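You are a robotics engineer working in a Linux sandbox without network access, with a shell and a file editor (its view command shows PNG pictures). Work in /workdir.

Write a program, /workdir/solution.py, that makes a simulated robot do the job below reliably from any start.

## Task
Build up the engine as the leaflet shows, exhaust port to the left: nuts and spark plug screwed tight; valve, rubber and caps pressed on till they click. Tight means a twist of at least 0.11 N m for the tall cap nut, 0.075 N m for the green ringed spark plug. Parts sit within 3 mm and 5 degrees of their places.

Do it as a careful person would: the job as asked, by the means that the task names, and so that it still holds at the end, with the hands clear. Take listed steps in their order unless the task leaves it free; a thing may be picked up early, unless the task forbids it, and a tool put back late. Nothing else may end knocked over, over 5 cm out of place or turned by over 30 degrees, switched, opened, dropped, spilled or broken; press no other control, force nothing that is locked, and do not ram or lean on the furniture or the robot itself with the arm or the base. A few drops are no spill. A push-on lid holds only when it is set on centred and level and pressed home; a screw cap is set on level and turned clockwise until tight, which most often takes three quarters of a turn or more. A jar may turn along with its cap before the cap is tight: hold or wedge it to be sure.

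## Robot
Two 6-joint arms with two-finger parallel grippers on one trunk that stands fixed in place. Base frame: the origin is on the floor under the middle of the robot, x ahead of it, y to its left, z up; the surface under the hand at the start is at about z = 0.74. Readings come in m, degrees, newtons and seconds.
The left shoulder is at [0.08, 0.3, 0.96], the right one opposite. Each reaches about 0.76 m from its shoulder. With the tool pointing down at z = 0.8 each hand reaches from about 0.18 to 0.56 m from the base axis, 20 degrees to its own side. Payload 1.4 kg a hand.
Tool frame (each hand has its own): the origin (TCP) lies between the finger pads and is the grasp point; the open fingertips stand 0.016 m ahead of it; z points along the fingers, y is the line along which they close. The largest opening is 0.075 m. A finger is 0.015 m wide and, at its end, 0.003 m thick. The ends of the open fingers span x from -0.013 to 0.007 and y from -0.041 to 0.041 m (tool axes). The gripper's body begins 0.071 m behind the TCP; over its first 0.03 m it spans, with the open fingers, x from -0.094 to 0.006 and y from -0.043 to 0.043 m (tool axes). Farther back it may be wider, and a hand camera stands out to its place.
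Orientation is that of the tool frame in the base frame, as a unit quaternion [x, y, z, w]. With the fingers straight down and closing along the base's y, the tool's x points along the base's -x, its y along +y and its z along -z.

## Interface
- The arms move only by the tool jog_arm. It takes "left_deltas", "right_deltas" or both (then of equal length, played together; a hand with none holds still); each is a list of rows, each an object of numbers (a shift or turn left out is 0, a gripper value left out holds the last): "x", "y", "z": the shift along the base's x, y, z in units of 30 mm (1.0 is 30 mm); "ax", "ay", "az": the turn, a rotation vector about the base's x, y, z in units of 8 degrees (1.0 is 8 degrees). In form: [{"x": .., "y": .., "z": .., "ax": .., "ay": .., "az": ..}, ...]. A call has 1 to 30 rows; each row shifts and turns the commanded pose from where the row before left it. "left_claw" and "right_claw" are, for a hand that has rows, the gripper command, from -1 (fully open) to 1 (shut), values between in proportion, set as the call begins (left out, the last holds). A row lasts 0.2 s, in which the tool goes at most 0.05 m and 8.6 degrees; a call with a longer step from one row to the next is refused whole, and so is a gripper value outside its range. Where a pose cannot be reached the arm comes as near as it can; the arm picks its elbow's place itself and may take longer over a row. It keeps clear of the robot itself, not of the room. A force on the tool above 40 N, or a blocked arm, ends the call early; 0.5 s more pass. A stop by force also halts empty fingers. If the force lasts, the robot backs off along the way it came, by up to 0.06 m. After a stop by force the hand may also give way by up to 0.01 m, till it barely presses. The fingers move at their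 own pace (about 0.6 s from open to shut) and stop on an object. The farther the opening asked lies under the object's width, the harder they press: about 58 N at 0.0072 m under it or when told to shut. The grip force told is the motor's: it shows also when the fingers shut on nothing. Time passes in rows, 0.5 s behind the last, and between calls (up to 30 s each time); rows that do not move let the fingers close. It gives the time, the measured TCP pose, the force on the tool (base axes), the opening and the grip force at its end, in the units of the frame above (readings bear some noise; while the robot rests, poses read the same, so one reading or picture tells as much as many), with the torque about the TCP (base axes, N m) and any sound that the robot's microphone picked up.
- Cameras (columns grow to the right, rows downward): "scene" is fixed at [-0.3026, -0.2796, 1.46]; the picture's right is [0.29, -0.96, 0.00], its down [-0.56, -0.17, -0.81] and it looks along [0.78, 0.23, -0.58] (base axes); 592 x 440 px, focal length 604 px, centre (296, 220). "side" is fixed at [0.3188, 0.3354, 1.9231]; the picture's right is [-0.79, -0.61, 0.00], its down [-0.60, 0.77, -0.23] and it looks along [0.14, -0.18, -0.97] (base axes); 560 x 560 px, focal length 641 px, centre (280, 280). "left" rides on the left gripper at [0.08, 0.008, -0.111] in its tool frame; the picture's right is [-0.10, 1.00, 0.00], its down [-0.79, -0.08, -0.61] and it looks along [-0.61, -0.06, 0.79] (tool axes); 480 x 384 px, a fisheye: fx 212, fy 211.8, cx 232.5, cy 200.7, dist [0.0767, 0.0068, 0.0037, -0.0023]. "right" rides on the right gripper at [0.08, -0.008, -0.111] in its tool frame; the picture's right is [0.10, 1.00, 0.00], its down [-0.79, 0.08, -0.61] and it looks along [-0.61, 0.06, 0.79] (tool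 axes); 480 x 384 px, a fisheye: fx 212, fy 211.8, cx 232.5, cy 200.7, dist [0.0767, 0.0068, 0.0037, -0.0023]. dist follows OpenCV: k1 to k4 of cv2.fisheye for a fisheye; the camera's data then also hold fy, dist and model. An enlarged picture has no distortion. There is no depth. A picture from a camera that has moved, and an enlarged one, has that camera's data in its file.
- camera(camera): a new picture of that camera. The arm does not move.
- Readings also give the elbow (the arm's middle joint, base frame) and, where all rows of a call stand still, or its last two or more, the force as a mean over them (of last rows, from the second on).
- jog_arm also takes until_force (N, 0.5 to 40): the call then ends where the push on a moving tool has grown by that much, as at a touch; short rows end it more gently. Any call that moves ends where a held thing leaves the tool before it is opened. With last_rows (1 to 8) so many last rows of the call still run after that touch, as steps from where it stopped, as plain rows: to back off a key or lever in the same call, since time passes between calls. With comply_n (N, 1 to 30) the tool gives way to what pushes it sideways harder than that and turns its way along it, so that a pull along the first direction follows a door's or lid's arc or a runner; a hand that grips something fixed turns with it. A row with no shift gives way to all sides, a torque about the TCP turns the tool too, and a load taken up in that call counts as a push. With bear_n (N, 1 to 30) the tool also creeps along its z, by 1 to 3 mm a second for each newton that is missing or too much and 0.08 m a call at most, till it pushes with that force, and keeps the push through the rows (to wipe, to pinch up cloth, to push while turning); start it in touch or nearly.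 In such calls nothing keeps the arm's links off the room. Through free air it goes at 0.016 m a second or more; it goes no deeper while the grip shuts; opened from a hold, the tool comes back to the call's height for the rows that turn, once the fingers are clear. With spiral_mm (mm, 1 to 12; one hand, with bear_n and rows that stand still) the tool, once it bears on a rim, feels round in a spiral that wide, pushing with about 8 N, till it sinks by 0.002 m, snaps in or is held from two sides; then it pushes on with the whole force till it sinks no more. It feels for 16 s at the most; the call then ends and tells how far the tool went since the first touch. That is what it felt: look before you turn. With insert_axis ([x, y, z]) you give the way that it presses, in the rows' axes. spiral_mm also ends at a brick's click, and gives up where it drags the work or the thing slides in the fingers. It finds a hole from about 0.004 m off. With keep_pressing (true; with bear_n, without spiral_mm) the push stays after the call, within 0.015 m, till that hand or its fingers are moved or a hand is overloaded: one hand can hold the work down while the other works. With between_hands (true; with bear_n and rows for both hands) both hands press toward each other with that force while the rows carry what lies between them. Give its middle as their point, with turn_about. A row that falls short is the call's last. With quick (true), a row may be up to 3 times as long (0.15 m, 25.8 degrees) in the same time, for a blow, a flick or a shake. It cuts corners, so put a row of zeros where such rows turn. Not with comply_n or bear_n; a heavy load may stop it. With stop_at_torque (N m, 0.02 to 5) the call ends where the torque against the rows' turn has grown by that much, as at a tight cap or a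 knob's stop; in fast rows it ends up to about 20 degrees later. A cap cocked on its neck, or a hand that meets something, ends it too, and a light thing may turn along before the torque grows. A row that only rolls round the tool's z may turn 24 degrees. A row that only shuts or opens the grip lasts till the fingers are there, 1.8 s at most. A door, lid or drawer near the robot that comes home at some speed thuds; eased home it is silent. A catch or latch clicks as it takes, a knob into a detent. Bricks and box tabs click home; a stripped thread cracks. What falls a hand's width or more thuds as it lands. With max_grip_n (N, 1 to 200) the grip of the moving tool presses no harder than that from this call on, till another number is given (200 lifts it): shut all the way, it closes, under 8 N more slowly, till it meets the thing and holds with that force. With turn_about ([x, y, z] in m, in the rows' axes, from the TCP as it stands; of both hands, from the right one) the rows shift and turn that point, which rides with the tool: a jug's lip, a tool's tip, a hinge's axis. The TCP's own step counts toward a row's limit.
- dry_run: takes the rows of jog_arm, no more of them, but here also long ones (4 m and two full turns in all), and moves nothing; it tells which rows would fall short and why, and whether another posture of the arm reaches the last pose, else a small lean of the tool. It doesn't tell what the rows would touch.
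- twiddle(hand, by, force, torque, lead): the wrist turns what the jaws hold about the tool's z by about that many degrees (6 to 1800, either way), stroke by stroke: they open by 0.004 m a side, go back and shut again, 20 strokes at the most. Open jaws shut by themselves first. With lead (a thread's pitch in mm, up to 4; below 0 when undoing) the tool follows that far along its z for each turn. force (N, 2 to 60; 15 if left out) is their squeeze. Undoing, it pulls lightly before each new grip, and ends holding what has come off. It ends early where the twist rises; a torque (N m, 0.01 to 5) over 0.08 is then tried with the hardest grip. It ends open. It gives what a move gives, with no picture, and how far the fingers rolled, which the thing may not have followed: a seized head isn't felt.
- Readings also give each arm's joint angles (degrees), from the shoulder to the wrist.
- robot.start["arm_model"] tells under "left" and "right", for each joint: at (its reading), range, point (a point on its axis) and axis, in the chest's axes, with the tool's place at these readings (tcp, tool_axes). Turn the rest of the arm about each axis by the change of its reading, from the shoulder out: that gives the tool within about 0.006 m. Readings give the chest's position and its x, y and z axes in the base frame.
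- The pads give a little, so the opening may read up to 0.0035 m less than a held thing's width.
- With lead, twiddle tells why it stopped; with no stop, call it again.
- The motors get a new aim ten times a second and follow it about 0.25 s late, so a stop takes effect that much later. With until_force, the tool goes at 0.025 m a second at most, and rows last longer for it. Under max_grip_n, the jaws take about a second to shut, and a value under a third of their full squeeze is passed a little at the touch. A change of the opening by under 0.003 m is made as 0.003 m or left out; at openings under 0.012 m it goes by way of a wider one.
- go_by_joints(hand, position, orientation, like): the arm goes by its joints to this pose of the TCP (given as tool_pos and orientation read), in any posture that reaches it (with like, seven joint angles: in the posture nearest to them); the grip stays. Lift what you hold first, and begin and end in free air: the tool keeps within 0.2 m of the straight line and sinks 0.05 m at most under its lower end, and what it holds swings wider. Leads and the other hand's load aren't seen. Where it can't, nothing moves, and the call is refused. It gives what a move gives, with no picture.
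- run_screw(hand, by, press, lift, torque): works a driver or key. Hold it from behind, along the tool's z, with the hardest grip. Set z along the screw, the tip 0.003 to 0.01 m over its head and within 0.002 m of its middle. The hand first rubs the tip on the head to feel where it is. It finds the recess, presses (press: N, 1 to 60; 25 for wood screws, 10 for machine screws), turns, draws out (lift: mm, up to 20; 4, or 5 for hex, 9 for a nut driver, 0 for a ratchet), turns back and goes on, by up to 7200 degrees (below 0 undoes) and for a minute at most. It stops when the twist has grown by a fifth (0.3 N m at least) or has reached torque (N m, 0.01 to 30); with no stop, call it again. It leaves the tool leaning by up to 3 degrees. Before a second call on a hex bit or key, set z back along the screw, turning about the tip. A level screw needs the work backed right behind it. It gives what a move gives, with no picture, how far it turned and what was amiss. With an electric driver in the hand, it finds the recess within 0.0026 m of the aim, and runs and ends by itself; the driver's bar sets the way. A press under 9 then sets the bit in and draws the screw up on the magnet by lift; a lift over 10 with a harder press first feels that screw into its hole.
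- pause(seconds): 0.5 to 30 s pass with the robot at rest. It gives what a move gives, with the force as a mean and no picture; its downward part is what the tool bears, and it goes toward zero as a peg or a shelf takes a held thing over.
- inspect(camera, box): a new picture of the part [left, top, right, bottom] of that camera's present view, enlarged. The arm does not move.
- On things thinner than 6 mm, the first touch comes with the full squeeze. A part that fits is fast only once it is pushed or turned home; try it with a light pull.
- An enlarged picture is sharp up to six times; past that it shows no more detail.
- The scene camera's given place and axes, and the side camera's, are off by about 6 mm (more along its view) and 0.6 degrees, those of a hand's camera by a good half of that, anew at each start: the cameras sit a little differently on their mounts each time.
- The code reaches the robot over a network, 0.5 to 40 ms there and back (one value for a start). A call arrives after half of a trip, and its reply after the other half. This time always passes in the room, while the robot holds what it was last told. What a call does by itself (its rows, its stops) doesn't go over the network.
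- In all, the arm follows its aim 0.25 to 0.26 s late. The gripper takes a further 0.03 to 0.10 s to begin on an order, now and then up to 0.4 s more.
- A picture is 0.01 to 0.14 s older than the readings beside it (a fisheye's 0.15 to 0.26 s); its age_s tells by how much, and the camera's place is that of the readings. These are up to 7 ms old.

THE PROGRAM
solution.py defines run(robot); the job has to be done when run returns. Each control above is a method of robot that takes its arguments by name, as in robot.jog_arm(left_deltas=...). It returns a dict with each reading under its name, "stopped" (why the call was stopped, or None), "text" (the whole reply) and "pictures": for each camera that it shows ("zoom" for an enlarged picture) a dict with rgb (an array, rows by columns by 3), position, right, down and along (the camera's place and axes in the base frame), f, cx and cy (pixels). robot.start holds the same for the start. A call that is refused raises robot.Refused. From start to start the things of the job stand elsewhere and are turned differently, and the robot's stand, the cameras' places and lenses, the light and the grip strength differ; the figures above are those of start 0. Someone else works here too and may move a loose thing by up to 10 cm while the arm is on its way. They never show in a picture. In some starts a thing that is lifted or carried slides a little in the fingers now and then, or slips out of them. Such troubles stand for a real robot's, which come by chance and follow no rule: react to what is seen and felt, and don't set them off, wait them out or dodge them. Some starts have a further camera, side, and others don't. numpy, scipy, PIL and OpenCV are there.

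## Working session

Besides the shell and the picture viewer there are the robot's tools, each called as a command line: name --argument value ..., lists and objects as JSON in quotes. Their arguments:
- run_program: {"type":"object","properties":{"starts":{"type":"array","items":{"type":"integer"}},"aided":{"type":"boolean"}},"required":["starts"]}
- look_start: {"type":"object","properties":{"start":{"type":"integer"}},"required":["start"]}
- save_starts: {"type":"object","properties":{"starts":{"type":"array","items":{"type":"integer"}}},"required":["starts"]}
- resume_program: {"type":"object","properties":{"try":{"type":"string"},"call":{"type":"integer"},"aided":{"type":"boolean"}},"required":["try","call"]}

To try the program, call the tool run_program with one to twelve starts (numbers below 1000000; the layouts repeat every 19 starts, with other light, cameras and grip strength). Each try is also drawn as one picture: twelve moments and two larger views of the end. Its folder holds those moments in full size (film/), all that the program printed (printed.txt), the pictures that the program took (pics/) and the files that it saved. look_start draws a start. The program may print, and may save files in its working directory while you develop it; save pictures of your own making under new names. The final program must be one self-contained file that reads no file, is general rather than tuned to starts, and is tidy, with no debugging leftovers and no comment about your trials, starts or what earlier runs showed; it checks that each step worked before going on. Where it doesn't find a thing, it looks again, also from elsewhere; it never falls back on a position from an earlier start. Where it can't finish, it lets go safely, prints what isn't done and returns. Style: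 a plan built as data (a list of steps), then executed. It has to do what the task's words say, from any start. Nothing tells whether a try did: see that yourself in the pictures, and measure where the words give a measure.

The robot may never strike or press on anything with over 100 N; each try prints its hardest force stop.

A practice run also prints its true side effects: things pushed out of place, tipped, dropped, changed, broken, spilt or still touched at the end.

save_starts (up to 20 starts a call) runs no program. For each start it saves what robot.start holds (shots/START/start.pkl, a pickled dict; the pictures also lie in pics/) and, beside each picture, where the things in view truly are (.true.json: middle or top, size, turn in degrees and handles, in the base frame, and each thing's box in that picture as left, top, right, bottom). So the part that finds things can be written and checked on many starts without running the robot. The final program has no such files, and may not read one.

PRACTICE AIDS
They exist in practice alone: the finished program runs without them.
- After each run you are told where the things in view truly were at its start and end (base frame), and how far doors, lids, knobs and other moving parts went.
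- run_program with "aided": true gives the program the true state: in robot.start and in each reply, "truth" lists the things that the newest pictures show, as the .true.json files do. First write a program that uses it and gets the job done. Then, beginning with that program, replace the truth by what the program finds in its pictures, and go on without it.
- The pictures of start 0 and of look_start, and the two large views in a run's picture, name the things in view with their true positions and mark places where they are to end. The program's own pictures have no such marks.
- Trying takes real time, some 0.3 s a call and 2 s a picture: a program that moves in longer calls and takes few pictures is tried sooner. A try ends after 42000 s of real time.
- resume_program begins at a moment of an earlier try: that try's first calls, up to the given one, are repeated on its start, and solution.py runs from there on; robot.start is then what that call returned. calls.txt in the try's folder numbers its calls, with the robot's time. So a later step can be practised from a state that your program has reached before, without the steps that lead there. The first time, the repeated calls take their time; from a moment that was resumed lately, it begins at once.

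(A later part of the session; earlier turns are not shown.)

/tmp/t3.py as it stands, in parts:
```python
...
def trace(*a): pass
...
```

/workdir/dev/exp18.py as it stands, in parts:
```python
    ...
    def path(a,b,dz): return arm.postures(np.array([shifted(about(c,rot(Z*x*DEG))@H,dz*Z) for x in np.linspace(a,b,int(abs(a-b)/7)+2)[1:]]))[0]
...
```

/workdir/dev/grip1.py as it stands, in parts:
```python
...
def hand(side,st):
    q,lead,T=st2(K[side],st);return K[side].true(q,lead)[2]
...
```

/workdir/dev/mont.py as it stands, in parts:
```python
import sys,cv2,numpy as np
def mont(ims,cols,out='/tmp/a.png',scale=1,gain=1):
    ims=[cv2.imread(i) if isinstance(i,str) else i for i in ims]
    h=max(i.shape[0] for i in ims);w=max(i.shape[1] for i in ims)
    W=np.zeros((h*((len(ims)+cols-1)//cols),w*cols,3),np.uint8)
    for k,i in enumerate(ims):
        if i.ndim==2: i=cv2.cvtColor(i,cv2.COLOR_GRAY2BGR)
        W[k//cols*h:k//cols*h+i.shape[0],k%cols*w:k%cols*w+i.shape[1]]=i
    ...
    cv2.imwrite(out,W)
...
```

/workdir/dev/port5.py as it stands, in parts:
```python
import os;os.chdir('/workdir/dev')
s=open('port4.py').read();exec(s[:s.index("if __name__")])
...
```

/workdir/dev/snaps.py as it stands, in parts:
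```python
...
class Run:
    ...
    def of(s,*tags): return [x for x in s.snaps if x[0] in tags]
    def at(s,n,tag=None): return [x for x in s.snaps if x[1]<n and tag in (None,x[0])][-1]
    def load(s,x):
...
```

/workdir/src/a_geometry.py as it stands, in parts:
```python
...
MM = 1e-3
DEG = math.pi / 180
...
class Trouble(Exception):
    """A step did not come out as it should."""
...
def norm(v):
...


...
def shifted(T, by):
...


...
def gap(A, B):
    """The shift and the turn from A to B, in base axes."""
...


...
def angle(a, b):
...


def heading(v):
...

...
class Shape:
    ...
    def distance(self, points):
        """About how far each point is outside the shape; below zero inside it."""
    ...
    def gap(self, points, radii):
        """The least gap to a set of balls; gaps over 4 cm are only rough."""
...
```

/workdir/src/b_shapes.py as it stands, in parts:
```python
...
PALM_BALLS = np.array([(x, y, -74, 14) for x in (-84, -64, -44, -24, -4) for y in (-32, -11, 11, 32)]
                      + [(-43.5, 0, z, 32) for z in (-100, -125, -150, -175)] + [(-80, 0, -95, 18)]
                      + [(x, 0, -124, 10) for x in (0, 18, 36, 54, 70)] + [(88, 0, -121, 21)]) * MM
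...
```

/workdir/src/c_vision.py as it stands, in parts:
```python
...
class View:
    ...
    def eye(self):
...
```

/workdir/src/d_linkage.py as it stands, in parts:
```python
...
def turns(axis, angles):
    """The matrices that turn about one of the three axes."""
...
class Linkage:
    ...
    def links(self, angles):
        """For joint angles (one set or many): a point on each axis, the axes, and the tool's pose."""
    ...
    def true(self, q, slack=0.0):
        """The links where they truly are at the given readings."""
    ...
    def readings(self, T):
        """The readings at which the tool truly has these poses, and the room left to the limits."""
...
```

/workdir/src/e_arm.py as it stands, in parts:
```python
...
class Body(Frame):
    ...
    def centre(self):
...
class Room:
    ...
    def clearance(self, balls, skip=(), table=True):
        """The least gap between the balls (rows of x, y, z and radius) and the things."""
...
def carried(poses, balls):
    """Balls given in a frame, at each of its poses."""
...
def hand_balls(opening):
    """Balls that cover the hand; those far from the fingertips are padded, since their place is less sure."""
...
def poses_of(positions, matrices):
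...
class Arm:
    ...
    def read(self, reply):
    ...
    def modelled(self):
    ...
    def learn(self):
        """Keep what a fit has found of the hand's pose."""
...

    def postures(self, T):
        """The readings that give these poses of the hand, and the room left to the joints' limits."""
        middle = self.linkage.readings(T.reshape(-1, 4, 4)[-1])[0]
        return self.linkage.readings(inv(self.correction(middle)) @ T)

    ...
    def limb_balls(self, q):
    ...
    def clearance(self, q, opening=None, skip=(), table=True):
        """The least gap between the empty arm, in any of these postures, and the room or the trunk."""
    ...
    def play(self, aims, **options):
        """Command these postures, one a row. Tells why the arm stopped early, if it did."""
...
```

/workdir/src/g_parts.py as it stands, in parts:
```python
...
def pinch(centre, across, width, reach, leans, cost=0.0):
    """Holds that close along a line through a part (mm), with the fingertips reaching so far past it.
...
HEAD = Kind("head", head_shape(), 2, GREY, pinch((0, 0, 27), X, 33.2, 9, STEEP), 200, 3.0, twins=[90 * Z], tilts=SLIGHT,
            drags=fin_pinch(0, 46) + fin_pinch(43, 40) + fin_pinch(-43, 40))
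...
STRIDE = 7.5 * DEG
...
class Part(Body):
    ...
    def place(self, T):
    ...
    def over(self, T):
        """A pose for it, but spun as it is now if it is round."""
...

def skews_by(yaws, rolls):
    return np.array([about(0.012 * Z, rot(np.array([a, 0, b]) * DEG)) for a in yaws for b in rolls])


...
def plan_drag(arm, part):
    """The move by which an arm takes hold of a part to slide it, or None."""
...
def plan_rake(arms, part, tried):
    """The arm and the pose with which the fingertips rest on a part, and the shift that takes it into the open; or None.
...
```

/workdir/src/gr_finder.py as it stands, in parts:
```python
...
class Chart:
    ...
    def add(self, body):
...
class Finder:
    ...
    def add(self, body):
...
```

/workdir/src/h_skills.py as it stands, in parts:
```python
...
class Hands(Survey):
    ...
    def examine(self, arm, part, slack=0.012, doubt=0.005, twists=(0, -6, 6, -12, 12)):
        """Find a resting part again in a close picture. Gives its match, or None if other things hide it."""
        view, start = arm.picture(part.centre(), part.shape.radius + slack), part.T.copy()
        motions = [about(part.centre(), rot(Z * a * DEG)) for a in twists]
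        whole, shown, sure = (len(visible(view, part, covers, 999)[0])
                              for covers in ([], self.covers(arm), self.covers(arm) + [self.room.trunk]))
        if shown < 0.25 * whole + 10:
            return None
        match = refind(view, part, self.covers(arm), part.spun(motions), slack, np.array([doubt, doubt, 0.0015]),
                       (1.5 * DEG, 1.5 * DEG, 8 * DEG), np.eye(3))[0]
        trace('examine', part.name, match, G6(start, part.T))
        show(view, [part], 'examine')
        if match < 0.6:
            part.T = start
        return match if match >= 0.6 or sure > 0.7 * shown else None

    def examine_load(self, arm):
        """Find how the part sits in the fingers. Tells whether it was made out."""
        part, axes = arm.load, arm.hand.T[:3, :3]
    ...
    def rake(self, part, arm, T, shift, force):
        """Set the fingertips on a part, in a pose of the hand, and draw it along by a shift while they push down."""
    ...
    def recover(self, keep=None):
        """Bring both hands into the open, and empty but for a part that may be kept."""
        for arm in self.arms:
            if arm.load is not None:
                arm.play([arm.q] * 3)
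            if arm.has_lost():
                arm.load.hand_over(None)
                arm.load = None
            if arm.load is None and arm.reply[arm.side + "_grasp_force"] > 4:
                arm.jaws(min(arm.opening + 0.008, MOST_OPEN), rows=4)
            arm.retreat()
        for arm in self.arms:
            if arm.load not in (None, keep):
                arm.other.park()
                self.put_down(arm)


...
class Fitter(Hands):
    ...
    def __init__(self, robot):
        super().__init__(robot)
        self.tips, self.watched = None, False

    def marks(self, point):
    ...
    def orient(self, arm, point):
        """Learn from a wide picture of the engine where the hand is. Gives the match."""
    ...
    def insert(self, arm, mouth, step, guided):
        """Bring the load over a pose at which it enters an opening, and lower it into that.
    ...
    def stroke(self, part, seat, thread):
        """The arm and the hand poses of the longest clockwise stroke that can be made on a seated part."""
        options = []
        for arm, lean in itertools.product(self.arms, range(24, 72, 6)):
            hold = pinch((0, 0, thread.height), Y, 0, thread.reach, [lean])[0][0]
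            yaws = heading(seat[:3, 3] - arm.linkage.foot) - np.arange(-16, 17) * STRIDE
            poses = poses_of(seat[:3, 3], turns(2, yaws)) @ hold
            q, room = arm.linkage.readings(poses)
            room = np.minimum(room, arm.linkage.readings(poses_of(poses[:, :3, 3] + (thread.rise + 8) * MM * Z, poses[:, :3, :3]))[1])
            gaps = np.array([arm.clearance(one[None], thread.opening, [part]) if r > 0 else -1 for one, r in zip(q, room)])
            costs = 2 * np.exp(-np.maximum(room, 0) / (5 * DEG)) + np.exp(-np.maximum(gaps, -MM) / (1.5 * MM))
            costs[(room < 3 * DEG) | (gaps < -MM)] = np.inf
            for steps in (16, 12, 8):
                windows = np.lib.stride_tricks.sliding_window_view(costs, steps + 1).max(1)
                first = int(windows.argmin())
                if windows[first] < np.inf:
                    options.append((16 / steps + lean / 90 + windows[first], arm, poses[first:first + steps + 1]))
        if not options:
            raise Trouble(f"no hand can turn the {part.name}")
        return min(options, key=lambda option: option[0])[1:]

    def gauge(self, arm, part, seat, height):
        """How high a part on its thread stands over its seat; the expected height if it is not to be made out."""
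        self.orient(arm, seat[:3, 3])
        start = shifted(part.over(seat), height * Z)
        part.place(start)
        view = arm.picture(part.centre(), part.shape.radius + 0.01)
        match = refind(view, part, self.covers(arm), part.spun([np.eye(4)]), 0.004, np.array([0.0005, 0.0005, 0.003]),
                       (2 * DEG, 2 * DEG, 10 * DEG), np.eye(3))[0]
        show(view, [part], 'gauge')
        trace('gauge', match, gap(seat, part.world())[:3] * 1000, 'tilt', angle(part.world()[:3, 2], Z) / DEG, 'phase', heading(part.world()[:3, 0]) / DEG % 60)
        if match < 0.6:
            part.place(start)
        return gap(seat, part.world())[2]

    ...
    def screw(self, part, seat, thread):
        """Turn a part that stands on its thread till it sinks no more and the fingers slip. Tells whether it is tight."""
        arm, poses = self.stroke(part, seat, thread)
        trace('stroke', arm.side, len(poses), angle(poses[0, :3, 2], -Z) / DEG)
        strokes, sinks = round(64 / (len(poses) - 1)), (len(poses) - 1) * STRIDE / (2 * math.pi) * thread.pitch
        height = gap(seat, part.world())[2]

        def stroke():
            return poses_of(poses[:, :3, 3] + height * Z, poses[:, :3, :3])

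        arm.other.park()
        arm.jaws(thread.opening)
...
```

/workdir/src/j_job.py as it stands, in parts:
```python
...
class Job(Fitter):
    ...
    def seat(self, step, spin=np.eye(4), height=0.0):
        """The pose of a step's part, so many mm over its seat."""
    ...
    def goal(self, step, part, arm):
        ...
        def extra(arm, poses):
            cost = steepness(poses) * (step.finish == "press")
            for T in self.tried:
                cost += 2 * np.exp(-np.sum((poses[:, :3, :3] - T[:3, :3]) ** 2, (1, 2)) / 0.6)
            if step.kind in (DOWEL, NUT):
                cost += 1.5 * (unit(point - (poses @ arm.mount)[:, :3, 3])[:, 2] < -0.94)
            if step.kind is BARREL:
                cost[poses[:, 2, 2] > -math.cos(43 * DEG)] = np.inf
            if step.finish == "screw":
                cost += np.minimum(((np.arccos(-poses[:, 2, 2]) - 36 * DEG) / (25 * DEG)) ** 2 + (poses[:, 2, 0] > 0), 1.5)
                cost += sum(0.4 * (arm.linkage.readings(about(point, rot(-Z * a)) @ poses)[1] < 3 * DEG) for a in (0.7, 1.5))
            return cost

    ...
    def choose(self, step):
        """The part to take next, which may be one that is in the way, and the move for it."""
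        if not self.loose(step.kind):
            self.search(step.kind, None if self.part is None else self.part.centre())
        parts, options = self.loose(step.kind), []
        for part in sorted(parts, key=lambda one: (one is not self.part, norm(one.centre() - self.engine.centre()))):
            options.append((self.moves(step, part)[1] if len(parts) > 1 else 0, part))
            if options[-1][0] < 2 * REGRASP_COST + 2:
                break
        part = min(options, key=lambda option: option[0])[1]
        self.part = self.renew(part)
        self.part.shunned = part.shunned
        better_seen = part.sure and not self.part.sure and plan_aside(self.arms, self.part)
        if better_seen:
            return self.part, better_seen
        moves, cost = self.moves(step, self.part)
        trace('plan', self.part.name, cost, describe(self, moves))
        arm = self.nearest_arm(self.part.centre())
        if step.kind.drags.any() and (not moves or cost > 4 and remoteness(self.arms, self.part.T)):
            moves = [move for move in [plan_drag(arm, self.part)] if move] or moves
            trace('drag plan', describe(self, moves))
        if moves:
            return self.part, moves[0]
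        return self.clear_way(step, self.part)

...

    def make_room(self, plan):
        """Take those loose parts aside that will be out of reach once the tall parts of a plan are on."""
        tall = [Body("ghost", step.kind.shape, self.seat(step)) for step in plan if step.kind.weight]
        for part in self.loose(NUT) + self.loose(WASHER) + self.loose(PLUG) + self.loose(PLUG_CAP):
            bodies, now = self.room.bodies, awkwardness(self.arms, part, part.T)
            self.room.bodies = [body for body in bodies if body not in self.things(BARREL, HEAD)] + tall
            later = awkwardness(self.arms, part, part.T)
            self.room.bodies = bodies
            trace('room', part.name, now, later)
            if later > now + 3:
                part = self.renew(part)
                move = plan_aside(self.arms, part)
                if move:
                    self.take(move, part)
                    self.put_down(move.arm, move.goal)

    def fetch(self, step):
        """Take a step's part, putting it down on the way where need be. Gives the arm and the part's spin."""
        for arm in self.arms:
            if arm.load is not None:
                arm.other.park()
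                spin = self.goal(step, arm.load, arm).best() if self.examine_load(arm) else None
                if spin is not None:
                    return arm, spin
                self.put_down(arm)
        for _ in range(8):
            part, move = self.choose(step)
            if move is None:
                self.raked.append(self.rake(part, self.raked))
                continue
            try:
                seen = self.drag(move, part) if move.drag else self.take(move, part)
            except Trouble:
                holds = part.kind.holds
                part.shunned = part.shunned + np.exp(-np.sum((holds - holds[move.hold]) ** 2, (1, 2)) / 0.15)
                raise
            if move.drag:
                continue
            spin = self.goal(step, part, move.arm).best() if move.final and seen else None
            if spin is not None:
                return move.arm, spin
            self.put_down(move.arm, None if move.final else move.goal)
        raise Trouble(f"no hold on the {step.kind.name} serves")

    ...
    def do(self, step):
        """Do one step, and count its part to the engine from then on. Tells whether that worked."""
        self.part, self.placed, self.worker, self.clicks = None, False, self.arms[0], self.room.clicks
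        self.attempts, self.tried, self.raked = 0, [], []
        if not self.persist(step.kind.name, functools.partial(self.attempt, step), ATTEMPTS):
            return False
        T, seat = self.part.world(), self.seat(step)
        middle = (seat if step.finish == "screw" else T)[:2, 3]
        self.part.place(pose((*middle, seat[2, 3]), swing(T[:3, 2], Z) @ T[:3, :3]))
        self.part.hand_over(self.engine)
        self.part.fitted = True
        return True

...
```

```bash
cd /workdir; cat > /tmp/e1.py <<'EOF'
import sys;sys.path.insert(0,'/workdir/dev');from sub import *
sub('src/j_job.py','''            moves = [move for move in [plan_drag(arm, self.part)] if move] or moves
''','''            if len(self.raked) < 3 and plan_rake(self.arms, self.part, self.raked):
                return self.part, None
            moves = [move for move in [plan_drag(arm, self.part)] if move] or moves
''')
sub('src/j_job.py','''                self.raked.append(self.rake(part, self.raked))
''','''                self.draw_out(part)
''')
sub('src/j_job.py','''    def make_room(self, plan):''','''    def draw_out(self, part):
        """Rake a part that no hand can take to where one can."""
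        plan = plan_rake(self.arms, part, self.raked)
        if plan is None:
            raise Trouble(f"no hand can get at the {part.name}")
        self.raked.append(plan[-1])
        self.rake(part, *plan, 7.5 if part.kind is HEAD else min(1 + len(self.raked), 5))

    def make_room(self, plan):''')
EOF
python3 /tmp/e1.py; cat dev/hook.py; cat dev/par.sh; cat dev/dig.py; cat dev/seg.sh; ls runs | tr '\n' ' '; df -h /workdir | tail -1
```

```text
exec(open('t30.py').read())
import time
np.set_printoptions(precision=2,suppress=True,linewidth=200)
def setup(n):
    e=got(n);e.__class__=Job;e.tips=None;e.tried=[];e.room.trunk=Room().trunk
    for a in e.arms: a.home=np.r_[math.copysign(45*DEG,a.linkage.foot[1]),FOLDED[1:]];a.q=a.home;a.load=None;a.fix=np.eye(4);a.find_home()
    for b in e.room.bodies:
        if isinstance(b,Part): b.shunned=0.
    for s in PLAN[:8]:
        if e.loose(s.kind) and (s.bearer is None or e.things(s.bearer)): p=e.loose(s.kind)[0];p.T=e.seat(s);p.fitted=True
    return e
def chain(e,p):
    s=PLAN[8];out=[]
    for _ in range(5):
        arm=e.nearest_arm(p.centre());o=p.centre()-arm.linkage.foot
        here='r%.2f/%d'%(norm(o[:2]),wrap(heading(p.T[:3,1])-heading(o),math.pi)/DEG)
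        m,c=e.moves(s,p)
        if not m or c>4 and remoteness(e.arms,p.T):
            d=plan_drag(arm,p)
            if d:
                T=p.T@d.grasp;q,room=arm.postures(T);arm.hand=Frame(T);keep=arm.q;arm.q=q
                out.append(here+' %s skew%.0f q3=%.0f'%('pinch' if d.width else 'HOOK',norm(rotvec(d.skew[:3,:3]))/DEG,q[2]/DEG))
                p.T=T@d.skew@inv(d.grasp)@inv(p.T)@p.T if False else T@inv(HEAD.holds[d.hold])
                p.T=pose((*p.T[:2,3],TABLE),rot(Z*heading(p.T[:3,0])))
                try: p.T=way_nearer(arm,p)[-1]@p.T
                except Trouble as t: out.append(str(t));return out
                finally: arm.q=keep
                continue
        out.append(here+' moves %d cost %.1f'%(len(m),c));return out
    return out
for n in map(int,sys.argv[1:] if __name__=="__main__" else []):
    for yaw,far in eval(os.environ.get('CASES','[(0,0)]')):
        e=setup(n);p=e.loose(HEAD)[0];arm=e.nearest_arm(p.centre())
        p.T=shifted(about(p.centre(),rot(Z*yaw*DEG))@p.T,far*unit((p.centre()-arm.linkage.foot)*[1,1,0]))
        t0=time.time();print(n,yaw,far,' -> '.join(chain(e,p)),'%.0fs'%(time.time()-t0),flush=True)
# par.sh script.py [layouts]: runs on two cores
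s=$1;shift;L=${@:-0 1 2 3 4 5 6 7 8 9 10 11 12 13 14 15 16 17 18}
echo $L | tr ' ' '\n' | xargs -P 2 -n 1 python3 $s > /tmp/par.out 2>/tmp/par.err; sort -n /tmp/par.out | cut -c1-${W:-400}; tail -5 /tmp/par.err | cut -c1-200
import sys,glob,re
for d in sorted(glob.glob(f'/workdir/runs/{sys.argv[1]}_*'),key=lambda d:int(d.split('start')[1])):
    out=[];last=0;prev=None
    for l in open(d+'/log.txt'):
        m=re.match(r'CK call (\d+) t \d+ cpu \d+ (.*)',l)
        if m:
            n=int(m[1])
            if m[2].startswith(('done','surveyed')): out.append(f"{m[2].split()[1] if m[2][0]=='d' else 'S'}:{n-last}");last=n
            elif m[2] in('trouble','crash'): out.append(f'@{n}')
        elif re.match(r'[a-z ]+: |<run_path>|\w+Error',l):
            s=re.sub(r'the (oil cap|valve|rubber|dowel|base gasket|barrel|head gasket|head|washer|nut|plug cap|plug)\b','it',l.strip())[:75]
            out.append('["]' if s==prev else f'[{s}]');prev=s
        elif l.startswith('FAILED'): out.append('FAIL');last=n
    print(d.split('start')[1]+':',' '.join(out))
seg () 
{ 
    awk -v a=$2 -v b=$3 '{n=$1+0; if($1=="CK")n=$3; if(n>0)c=n} c>=a&&c<=b' ${RUN:-069}_start$1/log.txt | grep -v "step\|settle" | cut -c1-170
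}
002_start0 003_start0 005_start0 005_start11 005_start13 005_start14 005_start16 005_start2 005_start37 005_start4 006_start27 006_start9 007_start2 008_start27 008_start28 008_start9 009_start0 010_start1 010_start9 011_start9 012_start9 013_start0 013_start9 014_start0 014_start9 015_start9 016_start9 017_start9 018_start9 019_start9 020_start9 021_start9 022_start9 023_start9 024_start9 025_start9 026_start9 027_start9 028_start9 029_start9 030_start9 031_start9 032_start9 033_start9 034_start9 035_start9 036_start9 037_start9 038_start9 039_start9 040_start9 041_start9 042_start9 043_start9 044_start9 045_start9 046_start0 046_start1 046_start2 046_start3 046_start4 046_start5 046_start6 046_start7 046_start8 046_start9 047_start10 047_start11 047_start12 047_start13 047_start14 047_start15 047_start16 047_start17 047_start18 048_start0 048_start1 048_start2 048_start3 048_start4 048_start5 048_start6 048_start7 048_start8 048_start9 049_start10 049_start11 049_start12 049_start13 049_start14 049_start15 049_start16 049_start17 049_start18 050_start12 051_start0 052_start0 053_start3 054_start3 055_start0 056_start9 057_start9 058_start9 059_start9 060_start0 060_start9 061_start9 062_start9 063_start9 064_start1 064_start10 064_start12 064_start13 064_start15 064_start16 064_start18 064_start2 064_start4 064_start5 064_start8 064_start9 065_start0 065_start1 065_start16 065_start3 065_start8 065_start9 066_start0 066_start1 066_start10 066_start12 066_start13 066_start16 066_start2 066_start3 066_start5 066_start7 066_start8 066_start9 067_start0 068_start7 069_start20 069_start21 069_start22 069_start23 069_start24 069_start25 069_start28 069_start30 069_start33 069_start34 069_start36 069_start37 070_start39 070_start42 070_start43 070_start49 070_start52 070_start53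 070_start55 070_start56 071_start42 071_start56 072_start52 073_start38 073_start41 073_start44 073_start46 073_start50 073_start54 073_start58 073_start61 073_start62 073_start71 073_start72 073_start74 074_start54 074_start61 075_start78 075_start79 075_start83 075_start84 075_start85 075_start86 075_start87 075_start88 075_start89 075_start90 075_start93 075_start94 076_start102 076_start103 076_start105 076_start76 076_start77 076_start80 076_start81 076_start82 076_start91 076_start92 076_start97 076_start98 077_start98 078_start98 079_start87 /dev/vda        252G   15G   67G  18% /
```

```bash
cd /workdir/dev; cat snaps.py; cat lib.py | head -30; python3 dig.py 076 | cut -c1-700
```

```text
"""offline access to snapshots: for s in Snaps(run).of('line_up'): e,a,k=s.load(); e.line_up(*a,**k)"""
import glob,pickle,io,zlib,sys,os
for _f in sorted(glob.glob('/workdir/src/[a-z]*_*.py')): exec(compile(open(_f).read(),_f,'exec'))
OFFLINE=True
exec(open('/workdir/dev/harness.py').read())
sys.path.insert(0,"/workdir/dev")
SHOWN=[]
def show(view,bodies,name='',covers=()):
    im=(255*(view.rgb[...,::-1]/255.)**(1/1.3)).astype(np.uint8).copy()
    for k,b in enumerate(bodies):
        n,p,a=visible(view,b,covers,300,border=0)
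        for u,v in view.project(apply(b.world(),p)): cv2.circle(im,(int(round(u*4)),int(round(v*4))),3,[(0,255,0),(255,255,0),(255,0,255),(0,255,255)][k%4],-1,cv2.LINE_AA,2)
    cv2.putText(im,f'{ROBOT.n} {name}',(4,14),0,.5,(0,255,255),1);SHOWN.append(im)
def sheet(cols=4,scale=.8,ims=None):
    ims=[cv2.resize(i,(int(480*scale),)*2,interpolation=cv2.INTER_AREA) for i in (SHOWN if ims is None else ims)];ims+=[ims[0]*0]*(-len(ims)%cols)
    cv2.imwrite('/tmp/a.png',np.vstack([np.hstack(ims[k:k+cols]) for k in range(0,len(ims),cols)]))
def record(*a): pass
def checkpoint(*a): pass
def _all(path):
    out=[]
    with open(path,'rb') as f:
        while 1:
            try: out.append(pickle.load(f))
            except EOFError: return out
class Played:
    class Refused(Exception): pass
    def __init__(s,run,n): s.run,s.n=run,n
    def __getattr__(s,k):
        def call(**a):
            s.n+=1;kind,r=s.run.replies[s.n]
            if kind!=k: raise StopIteration(f'{s.n}: {kind} was called, not {k}')
            r=dict(r)
            if k=='inspect': r['pictures']={'zoom':{**r['pictures']['zoom'],'rgb':s.run.picture(s.n)}}
            return r
        return call
class Run:
    def __init__(s,name):
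        s.dir=sorted(glob.glob(f'/workdir/runs/{name}' if '_' in str(name) else f'/workdir/runs/{name}_*'))[0];s.name=os.path.basename(s.dir)
        s.replies={n:(k,r) for n,k,r in _all(s.dir+'/replies.pkl')};s.snaps=_all(s.dir+'/snaps.pkl');s.shapes=[]
        for d in _all(s.dir+'/shapes.pkl'): o=Shape.__new__(Shape);o.__dict__.update(d);s.shapes.append(o)
    def picture(s,n):
        if not hasattr(s,'files'):
            f=sorted(glob.glob(s.dir+'/pics/*_zoom.png'),key=lambda f:int(os.path.basename(f).split('_')[0]));ns=[k for k in sorted(s.replies) if s.replies[k][0]=='inspect']
            s.files=dict(zip(ns[::-1],f[::-1]))
        return cv2.imread(s.files[n])[...,::-1].copy()
    def of(s,*tags): return [x for x in s.snaps if x[0] in tags]
    def at(s,n,tag=None): return [x for x in s.snaps if x[1]<n and tag in (None,x[0])][-1]
    def load(s,x):
        global ROBOT
        ROBOT=Played(s,x[1]);names=_named();names['ROBOT']=ROBOT
        class U(pickle.Unpickler):
            def persistent_load(u,k): return (np.zeros(k[1],np.uint8) if k[0]=='blank' else s.shapes[k[1]]) if isinstance(k,tuple) else names[k]
        e,(a,k)=U(io.BytesIO(zlib.decompress(x[3]))).load()
        if 'upgrade' in globals(): upgrade(e)
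        return e,a,k
    def redo(s,x):
        e,a,k=s.load(x);return e,a,getattr(e,x[0])(*a,**k)
def upgrade(e):
    for a in getattr(e,'arms',[]):
        if not hasattr(a,'home'): a.home=np.r_[math.copysign(45*DEG,a.linkage.foot[1]),FOLDED[1:]]
_named0=_named
def _named():
    g=_named0();g.setdefault('PORT',None);return g
import glob,pickle,sys,os,time,json
for _f in sorted(glob.glob('/workdir/src/[a-z]*_*.py')): exec(compile(open(_f).read(),_f,'exec'))
from mont import mont
np.set_printoptions(precision=2,suppress=True,linewidth=170)
def trace(*a): print(*a)
def campose(P): return pose(P['position'],cv2.Rodrigues(cv2.Rodrigues(np.c_[P['right'],P['down'],P['along']])[0])[0])
def draw(view,bodies,covers=(),most=3000,scale=1,gain=1.3,img=None,col=None):
    im=(255*(view.rgb[...,::-1]/255.)**(1/gain)).astype(np.uint8).copy() if img is None else img
    if scale!=1 and img is None: im=cv2.resize(im,None,fx=scale,fy=scale,interpolation=cv2.INTER_CUBIC)
    for k,b in enumerate(bodies):
        n,p,a=visible(view,b,covers,most,border=0)
        for u,v in (view.project(apply(b.world(),p))+.5)*scale-.5:
            cv2.circle(im,(int(round(u*4)),int(round(v*4))),3,col or [(0,255,0),(255,255,0),(255,0,255),(0,255,255)][k%4],-1,cv2.LINE_AA,2)
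    return im
class Frozen:
    """keeps sample counts fixed while shape parameters vary"""
    def __init__(s,builder): s.b=builder;s.counts=None
    def __call__(s,p,fresh=False):
        old=Shape.count
        if fresh or s.counts is None:
            s.counts=[]
            def c(self,l,least=1): n=old(self,l,least);s.counts.append(n);return n
        else:
            it=iter(s.counts)
            def c(self,l,least=1): return next(it)
        Shape.count=c
        try: return s.b(p)
        finally: Shape.count=old
def shape_fit(builder,p,names,items,rounds=((10,3),(6,1.5),(4,1),(4,.8)),most=1200,prior=5.,refit=True):
    """items: (pairs, free, covers); bodies that use the shape have .fitme=True"""
76: S:105 1:59 2:65 3:61 4:58 5:53 6:75 7:89 8:58 9:121 10:48 11:47 12:45 13:59 14:246 15:197 16:254 17:230 18:163 19:114
77: S:123 1:65 2:114 3:80 4:54 5:59 6:81 7:74 8:123 9:57 10:50 [washer: it does not go on] @1047 11:237 12:60 [washer: the left arm was stopped: stopped in row 13 (left hand): the held t] @1205 13:123 14:247 15:192 16:206 17:224 18:182 19:64
80: S:100 1:46 2:65 3:57 4:52 5:62 6:129 7:178 8:69 9:84 10:52 11:64 12:42 13:65 14:247 15:185 16:193 17:269 18:148 19:59
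81: S:96 1:83 2:78 3:70 4:62 5:76 6:63 7:104 8:210 9:94 10:58 11:48 12:58 13:75 14:204 15:252 16:203 17:286 18:167 19:94
82: S:98 [oil cap: the fingers have missed it] @131 [oil cap: the right arm was stopped: out of reach] @148 ["] @164 ["] @180 1:177 2:64 3:66 4:53 5:119 6:51 7:131 8:47 9:103 10:53 11:39 12:40 13:45 14:188 15:166 16:237 17:167 18:167 19:65
91: S:103 1:71 2:57 3:60 4:59 5:66 6:75 7:106 8:71 9:79 10:51 11:56 12:50 13:50 14:228 15:180 16:227 17:240 18:153 19:58
92: S:118 1:84 2:85 3:60 4:84 5:71 6:65 7:149 8:159 9:65 [washer: the fingers have missed it] @964 10:90 11:61 12:69 13:51 14:218 15:282 16:274 [nut: the fingers have missed it in a stroke] @2137 [nut: the right arm did not get through] @2149 ["] @2158 ["] @2167 ["] @2176 ["] @2185 FAIL 18:210 19:105
97: S:123 1:89 2:68 3:71 4:62 5:73 6:93 7:82 8:60 9:77 10:171 11:48 12:53 13:58 14:216 15:215 16:252 17:224 18:176 19:90
98: S:102 1:68 2:64 3:60 4:50 5:59 [base gasket: the left arm was stopped: stopped in row 5 (left hand): the he] @433 6:106 [barrel: the left arm was stopped: stopped in row 8 (left hand): the held th] @533 [barrel: it is not where it was] @549 ["] @567 7:187 8:64 [head: the fingers have missed it] @786 ["] @815 [head: no hand can get at it] @822 ["] @828 ["] @834 ["] @840 FAIL
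102: S:104 1:111 2:64 3:64 4:60 5:55 6:78 [barrel: the left arm did not get through] @599 7:145 8:62 9:85 10:42 11:131 12:60 13:61 14:219 15:229 16:191 17:247 18:191 19:78
103: S:128 1:68 2:133 3:55 4:50 5:53 6:89 7:129 8:72 9:56 [washer: the fingers have missed it] @855 10:84 ["] @939 11:112 12:49 13:224 14:254 15:238 16:233 17:317 18:201 19:64
105: [getting ready: the left camera does not make out the engine] @44 S:157 1:116 2:76 3:81 4:54 5:90 6:93 7:128 8:75 9:59 [washer: the fingers have missed it] @953 10:94 11:60 12:46 13:55 14:232 15:226 16:261 17:246 18:133 19:52
```

```bash
cd /workdir; cat > /tmp/e2.py <<'EOF'
import sys;sys.path.insert(0,'/workdir/dev');from sub import *
sub('src/h_skills.py','''        self.tips, self.watched = None, False
''','''        self.tips, self.watched, self.strokes = None, False, []
''')
sub('src/h_skills.py','''        """The arm and the hand poses of the longest clockwise stroke that can be made on a seated part."""''',
'''        """The arm and the hand poses of a long clockwise stroke on a seated part, unlike those that have been tried on it."""''')
sub('src/h_skills.py','''            costs = 2 * np.exp(-np.maximum(room, 0) / (5 * DEG)) + np.exp(-np.maximum(gaps, -MM) / (1.5 * MM))
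''','''            costs = 3 * np.exp(-np.maximum(room, 0) / (7 * DEG)) + np.exp(-np.maximum(gaps, -MM) / (1.5 * MM))
''')
sub('src/h_skills.py','''steps + 1).max(1)
''','''steps + 1).max(1)
                windows += sum(likeness(poses[:-steps], T) for T in self.strokes)
''')
sub('src/h_skills.py','''        trace('stroke', arm.side''','''        self.strokes.append(poses[0])
        trace('stroke', arm.side''')
sub('src/j_job.py','''            for T in self.tried:
                cost += 2 * np.exp(-np.sum((poses[:, :3, :3] - T[:3, :3]) ** 2, (1, 2)) / 0.6)
''','''            cost += sum(2 * likeness(poses, T) for T in self.tried)
''')
sub('src/j_job.py','''self.attempts, self.tried, self.raked = 0, [], []''','''self.attempts, self.tried, self.raked, self.strokes = 0, [], [], []''')
sub('src/g_parts.py','''def skews_by(''','''def likeness(poses, T):
    """How much each of these poses is turned like another, from 0 to 1."""
    return np.exp(-np.sum((poses[:, :3, :3] - T[:3, :3]) ** 2, (1, 2)) / 0.6)


def skews_by(''')
sub('src/h_skills.py','''        for arm in self.arms:
            if arm.load is not None:
                arm.play([arm.q] * 3)
''','''        for arm in self.arms:
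            if arm.load is not None:
                arm.play([arm.q] * 3)
            elif norm(gap(arm.modelled(), arm.hand.T)[:3]) > 8 * MM:
                arm.forget()
''')
sub('src/e_arm.py','''    def postures(self, T):''','''    def forget(self):
        """Go by the model alone again."""
        self.fix = np.eye(4)
        self.read(self.reply)

    def postures(self, T):''')
sub('src/h_skills.py','''        self.orient(arm, seat[:3, 3])
        start = shifted(part.over(seat), height * Z)
''','''        before, start = arm.hand.T, shifted(part.over(seat), height * Z)
        self.orient(arm, seat[:3, 3])
''')
sub('src/h_skills.py','''        if match < 0.6:
            part.place(start)
        return gap(seat''','''        if match < 0.6:
            part.place(start)
        if match < 0.6 and norm(gap(before, arm.hand.T)[:3]) > 4 * MM:
            arm.hand.T = before
            arm.learn()
        return gap(seat''')
EOF
python3 /tmp/e2.py
cat > dev/st2.py <<'EOF'
exec(open('snaps.py').read())
import time
def old(self, part, seat, thread):
    options = []
    for arm, lean in itertools.product(self.arms, range(24, 72, 6)):
        hold = pinch((0, 0, thread.height), Y, 0, thread.reach, [lean])[0][0]
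        yaws = heading(seat[:3, 3] - arm.linkage.foot) - np.arange(-16, 17) * STRIDE
        poses = poses_of(seat[:3, 3], turns(2, yaws)) @ hold
        q, room = arm.linkage.readings(poses)
        room = np.minimum(room, arm.linkage.readings(poses_of(poses[:, :3, 3] + (thread.rise + 8) * MM * Z, poses[:, :3, :3]))[1])
        gaps = np.array([arm.clearance(one[None], thread.opening, [part]) if r > 0 else -1 for one, r in zip(q, room)])
        costs = 2 * np.exp(-np.maximum(room, 0) / (5 * DEG)) + np.exp(-np.maximum(gaps, -MM) / (1.5 * MM))
        costs[(room < 3 * DEG) | (gaps < -MM)] = np.inf
        for steps in (16, 12, 8):
            windows = np.lib.stride_tricks.sliding_window_view(costs, steps + 1).max(1)
            first = int(windows.argmin())
            if windows[first] < np.inf:
                options.append((16 / steps + lean / 90 + windows[first], arm, poses[first:first + steps + 1]))
    return min(options, key=lambda option: option[0])[1:]
def desc(arm,poses,part,th):
    q,room=arm.linkage.readings(poses_of(poses[:, :3, 3] + (th.rise + 8) * MM * Z, poses[:, :3, :3]));q0,r0=arm.linkage.readings(poses)
    return '%s n%d l%.0f room%.0f q3>%.0f q4<%.0f gap%.1f'%(arm.side[0],len(poses)-1,angle(poses[0,:3,2],-Z)/DEG,min(room.min(),r0.min())/DEG,q[:,2].min()/DEG,q[:,3].max()/DEG,arm.clearance(q0,th.opening,[part])*1000)
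for name in sys.argv[1:]:
    R=Run(name);seen=set()
    for x in R.of('stroke'):
        if x[2] in seen: continue
        seen.add(x[2]);e,a,k=R.load(x);e.strokes=[]
        o=desc(*old(e,*a),a[0],a[2]);arm,p=e.stroke(*a);n=desc(arm,p,a[0],a[2]);e.strokes=[p[0]];n2=desc(*e.stroke(*a),a[0],a[2])
        print(name[4:],x[2]+1,o,'|','same' if n==o else n,'| retry',n2,flush=True)
EOF
cd dev; (python3 st2.py 076_start92 076_start98 076_start76 > /tmp/o1 2>&1 & python3 st2.py 076_start77 076_start82 076_start103 > /tmp/o2 2>&1; wait); cat /tmp/o1 /tmp/o2
```

```text
start92 14 r n16 l24 room10 q3>56 q4<72 gap0.5 | same | retry l n16 l66 room22 q3>66 q4<39 gap1.0
start92 15 l n16 l24 room13 q3>57 q4<72 gap1.5 | same | retry r n16 l30 room16 q3>66 q4<66 gap0.7
start92 16 r n16 l24 room13 q3>73 q4<69 gap1.3 | r n16 l24 room17 q3>76 q4<65 gap1.3 | retry r n12 l24 room16 q3>76 q4<66 gap1.3
start92 17 r n16 l30 room7 q3>43 q4<75 gap0.5 | r n16 l36 room11 q3>49 q4<71 gap0.5 | retry l n16 l36 room15 q3>48 q4<69 gap0.1
start92 18 r n16 l30 room15 q3>62 q4<67 gap9.3 | r n16 l42 room24 q3>73 q4<58 gap8.8 | retry l n16 l54 room29 q3>64 q4<56 gap8.5
start76 14 r n16 l24 room8 q3>45 q4<80 gap0.6 | r n16 l30 room15 q3>53 q4<73 gap0.5 | retry r n12 l30 room15 q3>54 q4<73 gap0.5
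start76 15 r n16 l42 room12 q3>46 q4<70 gap0.1 | same | retry l n16 l54 room18 q3>51 q4<60 gap0.0
start76 16 r n16 l24 room8 q3>50 q4<80 gap1.3 | r n16 l36 room15 q3>61 q4<72 gap1.1 | retry l n12 l42 room16 q3>49 q4<62 gap0.5
start76 17 r n16 l54 room22 q3>55 q4<58 gap0.6 | same | retry l n12 l66 room25 q3>56 q4<32 gap0.8
start76 18 r n16 l42 room17 q3>51 q4<71 gap8.8 | r n16 l48 room23 q3>59 q4<64 gap8.6 | retry l n12 l54 room28 q3>59 q4<43 gap8.5
start77 14 r n16 l24 room9 q3>73 q4<78 gap0.4 | r n16 l24 room13 q3>76 q4<73 gap0.4 | retry l n16 l60 room19 q3>52 q4<54 gap0.6
start77 15 l n16 l24 room10 q3>50 q4<78 gap1.4 | l n16 l30 room16 q3>58 q4<72 gap1.6 | retry r n16 l24 room15 q3>82 q4<72 gap0.7
start77 16 r n16 l24 room13 q3>89 q4<74 gap1.2 | r n16 l24 room17 q3>91 q4<70 gap1.2 | retry r n12 l24 room21 q3>94 q4<66 gap1.5
start77 17 r n16 l24 room10 q3>65 q4<77 gap1.0 | r n16 l24 room14 q3>68 q4<72 gap0.9 | retry l n16 l42 room18 q3>52 q4<68 gap0.2
start77 18 r n16 l24 room17 q3>79 q4<70 gap9.7 | r n16 l30 room21 q3>83 q4<66 gap9.3 | retry l n16 l54 room27 q3>59 q4<61 gap8.5
start82 14 r n16 l24 room9 q3>54 q4<79 gap0.8 | r n16 l30 room19 q3>65 q4<69 gap0.5 | retry r n12 l24 room14 q3>59 q4<74 gap0.8
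start82 15 r n16 l30 room14 q3>50 q4<74 gap0.3 | same | retry r n12 l30 room14 q3>50 q4<74 gap0.3
start82 16 r n16 l24 room13 q3>66 q4<75 gap0.9 | r n16 l24 room18 q3>69 q4<70 gap0.9 | retry r n12 l24 room14 q3>66 q4<74 gap0.9
start82 17 r n16 l42 room21 q3>54 q4<67 gap0.8 | same | retry r n12 l54 room19 q3>53 q4<69 gap0.8
start82 18 r n16 l36 room16 q3>58 q4<71 gap9.0 | r n16 l48 room27 q3>71 q4<61 gap8.6 | retry l n12 l66 room22 q3>55 q4<28 gap8.6
start103 14 r n16 l36 room12 q3>46 q4<76 gap0.0 | same | retry l n12 l66 room21 q3>54 q4<24 gap0.6
start103 15 r n16 l24 room6 q3>46 q4<82 gap0.5 | r n16 l30 room12 q3>54 q4<76 gap0.4 | retry l n16 l66 room23 q3>63 q4<44 gap0.7
start103 16 r n16 l24 room11 q3>60 q4<77 gap1.4 | r n16 l36 room13 q3>65 q4<75 gap1.2 | retry r n12 l24 room16 q3>64 q4<72 gap1.4
start103 17 r n16 l54 room6 q3>38 q4<79 gap0.6 | r n16 l66 room18 q3>51 q4<68 gap0.6 | retry r n12 l36 room17 q3>50 q4<65 gap0.7
start103 18 r n16 l42 room16 q3>56 q4<72 gap8.8 | r n16 l54 room28 q3>69 q4<60 gap8.5 | retry l n12 l60 room27 q3>59 q4<35 gap8.6
```

```bash
cd /workdir; cat > /tmp/e3.py <<'EOF'
import sys;sys.path.insert(0,'/workdir/dev');from sub import *
sub('src/h_skills.py','''                windows += sum(likeness(poses[:-steps], T) for T in self.strokes)
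''','')
sub('src/h_skills.py','''            costs[(room < 3 * DEG)''','''            costs += sum(likeness(poses, T) for user, T in self.strokes if user is arm)
            costs[(room < 3 * DEG)''')
sub('src/h_skills.py','''self.strokes.append(poses[0])''','''self.strokes.append((arm, poses[len(poses) // 2]))''')
EOF
python3 /tmp/e3.py; cd runs; . ../dev/seg.sh; RUN=076 seg 82 98 215 | cut -c1-200; grep -n "out of reach" 076_start82/replies.txt | cut -c1-500
```

```text
CK call 98 t 100 cpu 35 surveyed
found [('block', [349.0, -19.0, 14.0], 0, 1.14), ('board', [11.0, -153.0, 7.0], 0, 1.01), ('base gasket', [-206.0, -179.0, 15.0], 0, 1.08), ('head gasket', [-326.0, -170.
104 look at oil cap (array([-2.36, -0.77,  0.01,  0.23,  0.17, -0.58]), 1.24)
104 plan oil cap 6.02 [('right', 'hold 67 lean -15', 'skew 15', 32, [0.14, -0.01, 0.08], 1.0)]
109 level [ 2.89  1.96 -1.1   0.27 -0.27  0.36]
110 examine oil cap 0.98 [ 1.8   1.9   0.01 -0.17 -0.21  0.  ]
112 examine oil cap 0.91 [-0.45  0.55  0.74 -0.07  0.03 -0.03]
114 examine oil cap 0.86 [ 0.78  0.12 -0.87 -0.18 -0.12 -5.99]
129 grip 0.00 of 26.00 29.10 [14.47  0.17 17.16 -2.18 -2.25  0.27]
oil cap: the fingers have missed the oil cap
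CK call 131 t 183 cpu 44 trouble
138 look at oil cap (array([-0.99, -0.75,  0.09,  0.38,  0.35,  6.59]), 1.24)
138 plan oil cap 6.94 [('right', 'hold 24 lean 23', 'skew 21', 48, [0.14, -0.01, 0.08], 1.0)]
142 level [ 1.59 -0.28 -1.4   0.16 -0.18 -0.1 ]
143 examine oil cap 0.95 [ 0.81  0.06 -0.32 -0.06 -0.22 -5.72]
145 examine oil cap 0.95 [-0.54 -0.39  0.37  0.07  0.19 -6.07]
147 examine oil cap 0.84 [-0.48 -0.18  0.34 -0.2   0.04  6.16]
oil cap: the right arm was stopped: out of reach
CK call 148 t 208 cpu 52 trouble
156 look at oil cap (array([-0.69, -0.48, -0.44,  0.13,  0.14,  0.01]), 1.25)
156 plan oil cap 7.26 [('right', 'hold 23 lean 17', 'skew 15', 40, [0.14, -0.01, 0.08], 1.0)]
160 level [ 0.52  0.62  0.11  0.08 -0.17  0.19]
161 examine oil cap 0.98 [ 1.71  1.14 -0.37 -0.01 -0.21 -5.96]
163 examine oil cap 0.89 [-0.47 -0.04  0.72 -0.06 -0.2  -6.43]
oil cap: the right arm was stopped: out of reach
CK call 164 t 235 cpu 59 trouble
172 look at oil cap (array([-0.84, -0.52, -0.38,  0.03,  0.49,  0.06]), 1.24)
172 plan oil cap 9.16 [('right', 'hold 21 lean -31', 'skew 30', 40, [0.14, -0.01, 0.08], 1.0)]
176 level [ 1.97  0.78 -1.5   0.14 -0.02 -0.  ]
177 examine oil cap 0.96 [ 1.32  0.18 -0.53 -0.06 -0.14  0.76]
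179 examine oil cap 0.92 [-1.11 -2.14  0.61  0.06  0.37 -4.1 ]
oil cap: the right arm was stopped: out of reach
CK call 180 t 262 cpu 68 trouble
194 look at oil cap (array([-0.19,  1.78, -0.03, -0.02, -0.23, -0.81]), 1.23)
194 plan oil cap 8.79 [('right', 'hold 23 lean 17', 'skew 15', 32, [0.14, -0.01, 0.08], 1.0)]
198 level [ 2.06  0.51 -0.75  0.2  -0.27  0.03]
199 examine oil cap 0.99 [ 1.21  0.75 -0.36 -0.03 -0.07  0.09]
201 examine oil cap 0.91 [-0.32 -0.14  0.27  0.   -0.29 -0.19]
203 examine oil cap 0.84 [-0.44 -0.32  0.71 -0.2   0.18 -0.12]
206 grip 27.20 of 26.00 34.00 [-0.42 -0.24 -0.05  0.39  0.17  0.98]
208 load oil cap 0.45 211 [-1.26 -0.94  0.29  1.39 -3.66 -0.18] opening 27.20
209 load oil cap 0.54 226 [ 0.09 -1.73 -0.61  3.78 -0.24 -0.8 ] opening 27.20
212 load oil cap 0.48 216 [-2.89 -0.37  1.18  2.23 -7.29 -0.38] opening 27.20
213 load oil cap 0.53 209 [-4.12 -1.04  2.27  5.13 -9.51  0.22] opening 27.20
214 level [0. 0. 0. 0. 0. 0.]
116:116 jog_arm {'right_deltas': 3} stopped=None | t: 164.6 / right hand out of reach, approached as far as the arm can: row 3 (row 3: the arm would meet the robot's body; short by 0.003 m and 1.0 degrees) / right joints allow a turn about the tool's z of: [190.0, 0.0]
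123:123 jog_arm {'right_deltas': 3} stopped=stopped in row 3 (right hand): the force on the tool passed its limit at 42 N (the readings are from after the stop); the commanded pose is now the measured one | t: 171.8 / right hand out of reach, approached as far as the arm can: row 3 (row 3: the arm would meet the robot's body; short by 0.007 m and 2.0 degrees) / right joints allow a turn about the tool's z of: [200.0, 0.0] / stops so far: 2, the hardest at 42 N / stopped in row 3 (right hand): th
148:148 jog_arm {'right_deltas': 5} stopped=None | t: 208.0 / right hand out of reach, approached as far as the arm can: row 2 (row 2: the arm would meet the robot's body; short by 0.005 m and 0.0 degrees) / right joints allow a turn about the tool's z of: [230.0, 0.0] / stops so far: 3, the hardest at 42 N
164:164 jog_arm {'right_deltas': 6} stopped=None | t: 235.0 / right hand out of reach, approached as far as the arm can: row 3 (row 3: the arm would meet the robot's body; short by 0.004 m and 0.0 degrees) / right joints allow a turn about the tool's z of: [210.0, 0.0] / stops so far: 3, the hardest at 42 N
180:180 jog_arm {'right_deltas': 8} stopped=None | t: 262.4 / right hand out of reach, approached as far as the arm can: row 6 (row 6: the arm would meet the robot's body; short by 0.004 m and 0.0 degrees) / right joints allow a turn about the tool's z of: [210.0, 0.0] / stops so far: 3, the hardest at 42 N
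```

```bash
cd /workdir/dev; grep -l "meet the robot" ../runs/07[3-6]*/replies.txt | while read f; do echo $f $(grep "meet the robot" $f | cut -d' ' -f1 | tr '\n' ' '); done
cat > tr5.py <<'EOF'
exec(open('snaps.py').read())
R=Run('076_start82')
e,a,k=R.load(R.at(110,'examine'));arm=e.arms[1]
print('oil cap',a[1].centre())
for n in (115,116,117,118,122,123,147,148,163,164,179,180,204,205,206):
    kind,r=R.replies[n]
    if 'right_tool_pos' not in r: continue
    arm.command=None;arm.read(r);q=arm.q
    balls=hand_balls(arm.opening);out=[]
    for name,b in (('told',carried(arm.linkage.links(q)[2],balls)),('true',carried(arm.linkage.true(q)[2],balls)),('limb',arm.limb_balls(q)[6:])):
        d=e.room.trunk.shape.distance(b[:,:3])-b[:,3];k=d.argmin();out.append('%s %.1f #%d/%d %s'%(name,d[k]*1000,k,len(b),(b[k]*1000).round()))
    print(n,'X' if 'meet' in r['text'] else ' ',(q/DEG).round(),*out)
print(PALM_BALLS*1000)
EOF
python3 tr5.py; grep -n "PALM\b\|PALM_BALLS\|CAMERA\|FINGER_BALLS" ../src/b_shapes.py ../src/d_linkage.py | cut -c1-220
```

```text
../runs/073_start58/replies.txt 2328 2330
../runs/073_start71/replies.txt 238
../runs/075_start88/replies.txt 2206 2208
../runs/076_start82/replies.txt 116 123 148 164 180
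oil cap [ 0.22 -0.28  0.75]
115   [ 23.  13. 144.  40.  88. -76.] told 13.5 #127/311 [ 184. -188.  840.   11.] true 13.8 #127/311 [ 185. -194.  840.   11.] limb 54.9 #5/8 [ 255. -217.  945.   40.]
116 X [ 24.  14. 143.  40.  88. -76.] told 12.7 #127/311 [ 183. -188.  839.   11.] true 13.2 #127/311 [ 184. -194.  839.   11.] limb 55.4 #5/8 [ 255. -215.  943.   40.]
117   [ 24.  13. 143.  41.  89. -76.] told 15.2 #127/311 [ 186. -187.  842.   11.] true 15.6 #127/311 [ 186. -193.  842.   11.] limb 56.8 #5/8 [ 257. -214.  948.   40.]
118   [ 24.  16. 141.  42.  88. -75.] told 16.8 #127/311 [ 188. -186.  839.   11.] true 17.3 #127/311 [ 188. -192.  840.   11.] limb 62.0 #5/8 [ 262. -212.  943.   40.]
122   [ 23.  11. 145.  38.  88. -76.] told 13.2 #127/311 [ 184. -189.  841.   11.] true 13.4 #283/311 [ 190. -197.  865.   17.] limb 51.4 #5/8 [ 251. -219.  948.   40.]
123 X [ 23.  12. 144.  40.  88. -76.] told 15.3 #127/311 [ 186. -188.  843.   11.] true 15.5 #127/311 [ 186. -194.  843.   11.] limb 55.0 #5/8 [ 255. -217.  949.   40.]
148 X [  15.   17.  140.   45.   81. -104.] told 1.7 #127/311 [ 172. -216.  858.   11.] true 2.9 #127/311 [ 174. -224.  858.   11.] limb 72.0 #5/8 [ 272. -243.  942.   40.]
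164 X [ 17.  11. 145.  41.  82. -94.] told 3.3 #127/311 [ 174. -205.  855.   11.] true 3.8 #127/311 [ 174. -212.  855.   11.] limb 56.7 #5/8 [ 257. -238.  951.   40.]
180 X [ 30.  28. 130.  53.  95. -78.] told 13.9 #127/311 [ 185. -181.  836.   11.] true 16.3 #127/311 [ 187. -187.  838.   11.] limb 79.1 #5/8 [ 279. -172.  927.   40.]
204   [ 17.  14. 146.  36.  82. -93.] told 4.5 #127/311 [ 175. -205.  838.   11.] true 5.1 #127/311 [ 176. -211.  838.   11.] limb 54.1 #5/8 [ 254. -240.  935.   40.]
205   [ 17.  15. 146.  36.  82. -94.] told 3.6 #127/311 [ 174. -207.  837.   11.] true 4.3 #127/311 [ 175. -213.  837.   11.] limb 54.3 #5/8 [ 254. -242.  934.   40.]
206   [ 17.  15. 146.  36.  82. -94.] told 5.8 #127/311 [ 176. -206.  836.   11.] true 6.5 #127/311 [ 177. -212.  836.   11.] limb 54.3 #5/8 [ 254. -242.  934.   40.]
[[ -84.   -32.   -74.    14. ]
 [ -84.   -11.   -74.    14. ]
 [ -84.    11.   -74.    14. ]
 [ -84.    32.   -74.    14. ]
 [ -64.   -32.   -74.    14. ]
 [ -64.   -11.   -74.    14. ]
 [ -64.    11.   -74.    14. ]
 [ -64.    32.   -74.    14. ]
 [ -44.   -32.   -74.    14. ]
 [ -44.   -11.   -74.    14. ]
 [ -44.    11.   -74.    14. ]
 [ -44.    32.   -74.    14. ]
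 [ -24.   -32.   -74.    14. ]
 [ -24.   -11.   -74.    14. ]
 [ -24.    11.   -74.    14. ]
 [ -24.    32.   -74.    14. ]
 [  -4.   -32.   -74.    14. ]
 [  -4.   -11.   -74.    14. ]
 [  -4.    11.   -74.    14. ]
 [  -4.    32.   -74.    14. ]
 [ -43.5    0.  -100.    32. ]
 [ -43.5    0.  -125.    32. ]
 [ -43.5    0.  -150.    32. ]
 [ -43.5    0.  -175.    32. ]
 [ -80.     0.   -95.    18. ]
 [   0.     0.  -124.    10. ]
 [  18.     0.  -124.    10. ]
 [  36.     0.  -124.    10. ]
 [  54.     0.  -124.    10. ]
 [  70.     0.  -124.    10. ]
 [  88.     0.  -121.    21. ]]
../src/b_shapes.py:253:FINGER_BALLS = finger_balls()
../src/b_shapes.py:254:PALM_BALLS = np.array([(x, y, -74, 14) for x in (-84, -64, -44, -24, -4) for y in (-32, -11, 11, 32)]
../src/b_shapes.py:257:FINGERS, PALM, CAMERA = {side: finger_shape(side) for side in (1, -1)}, palm_shape(), camera_shape()
```

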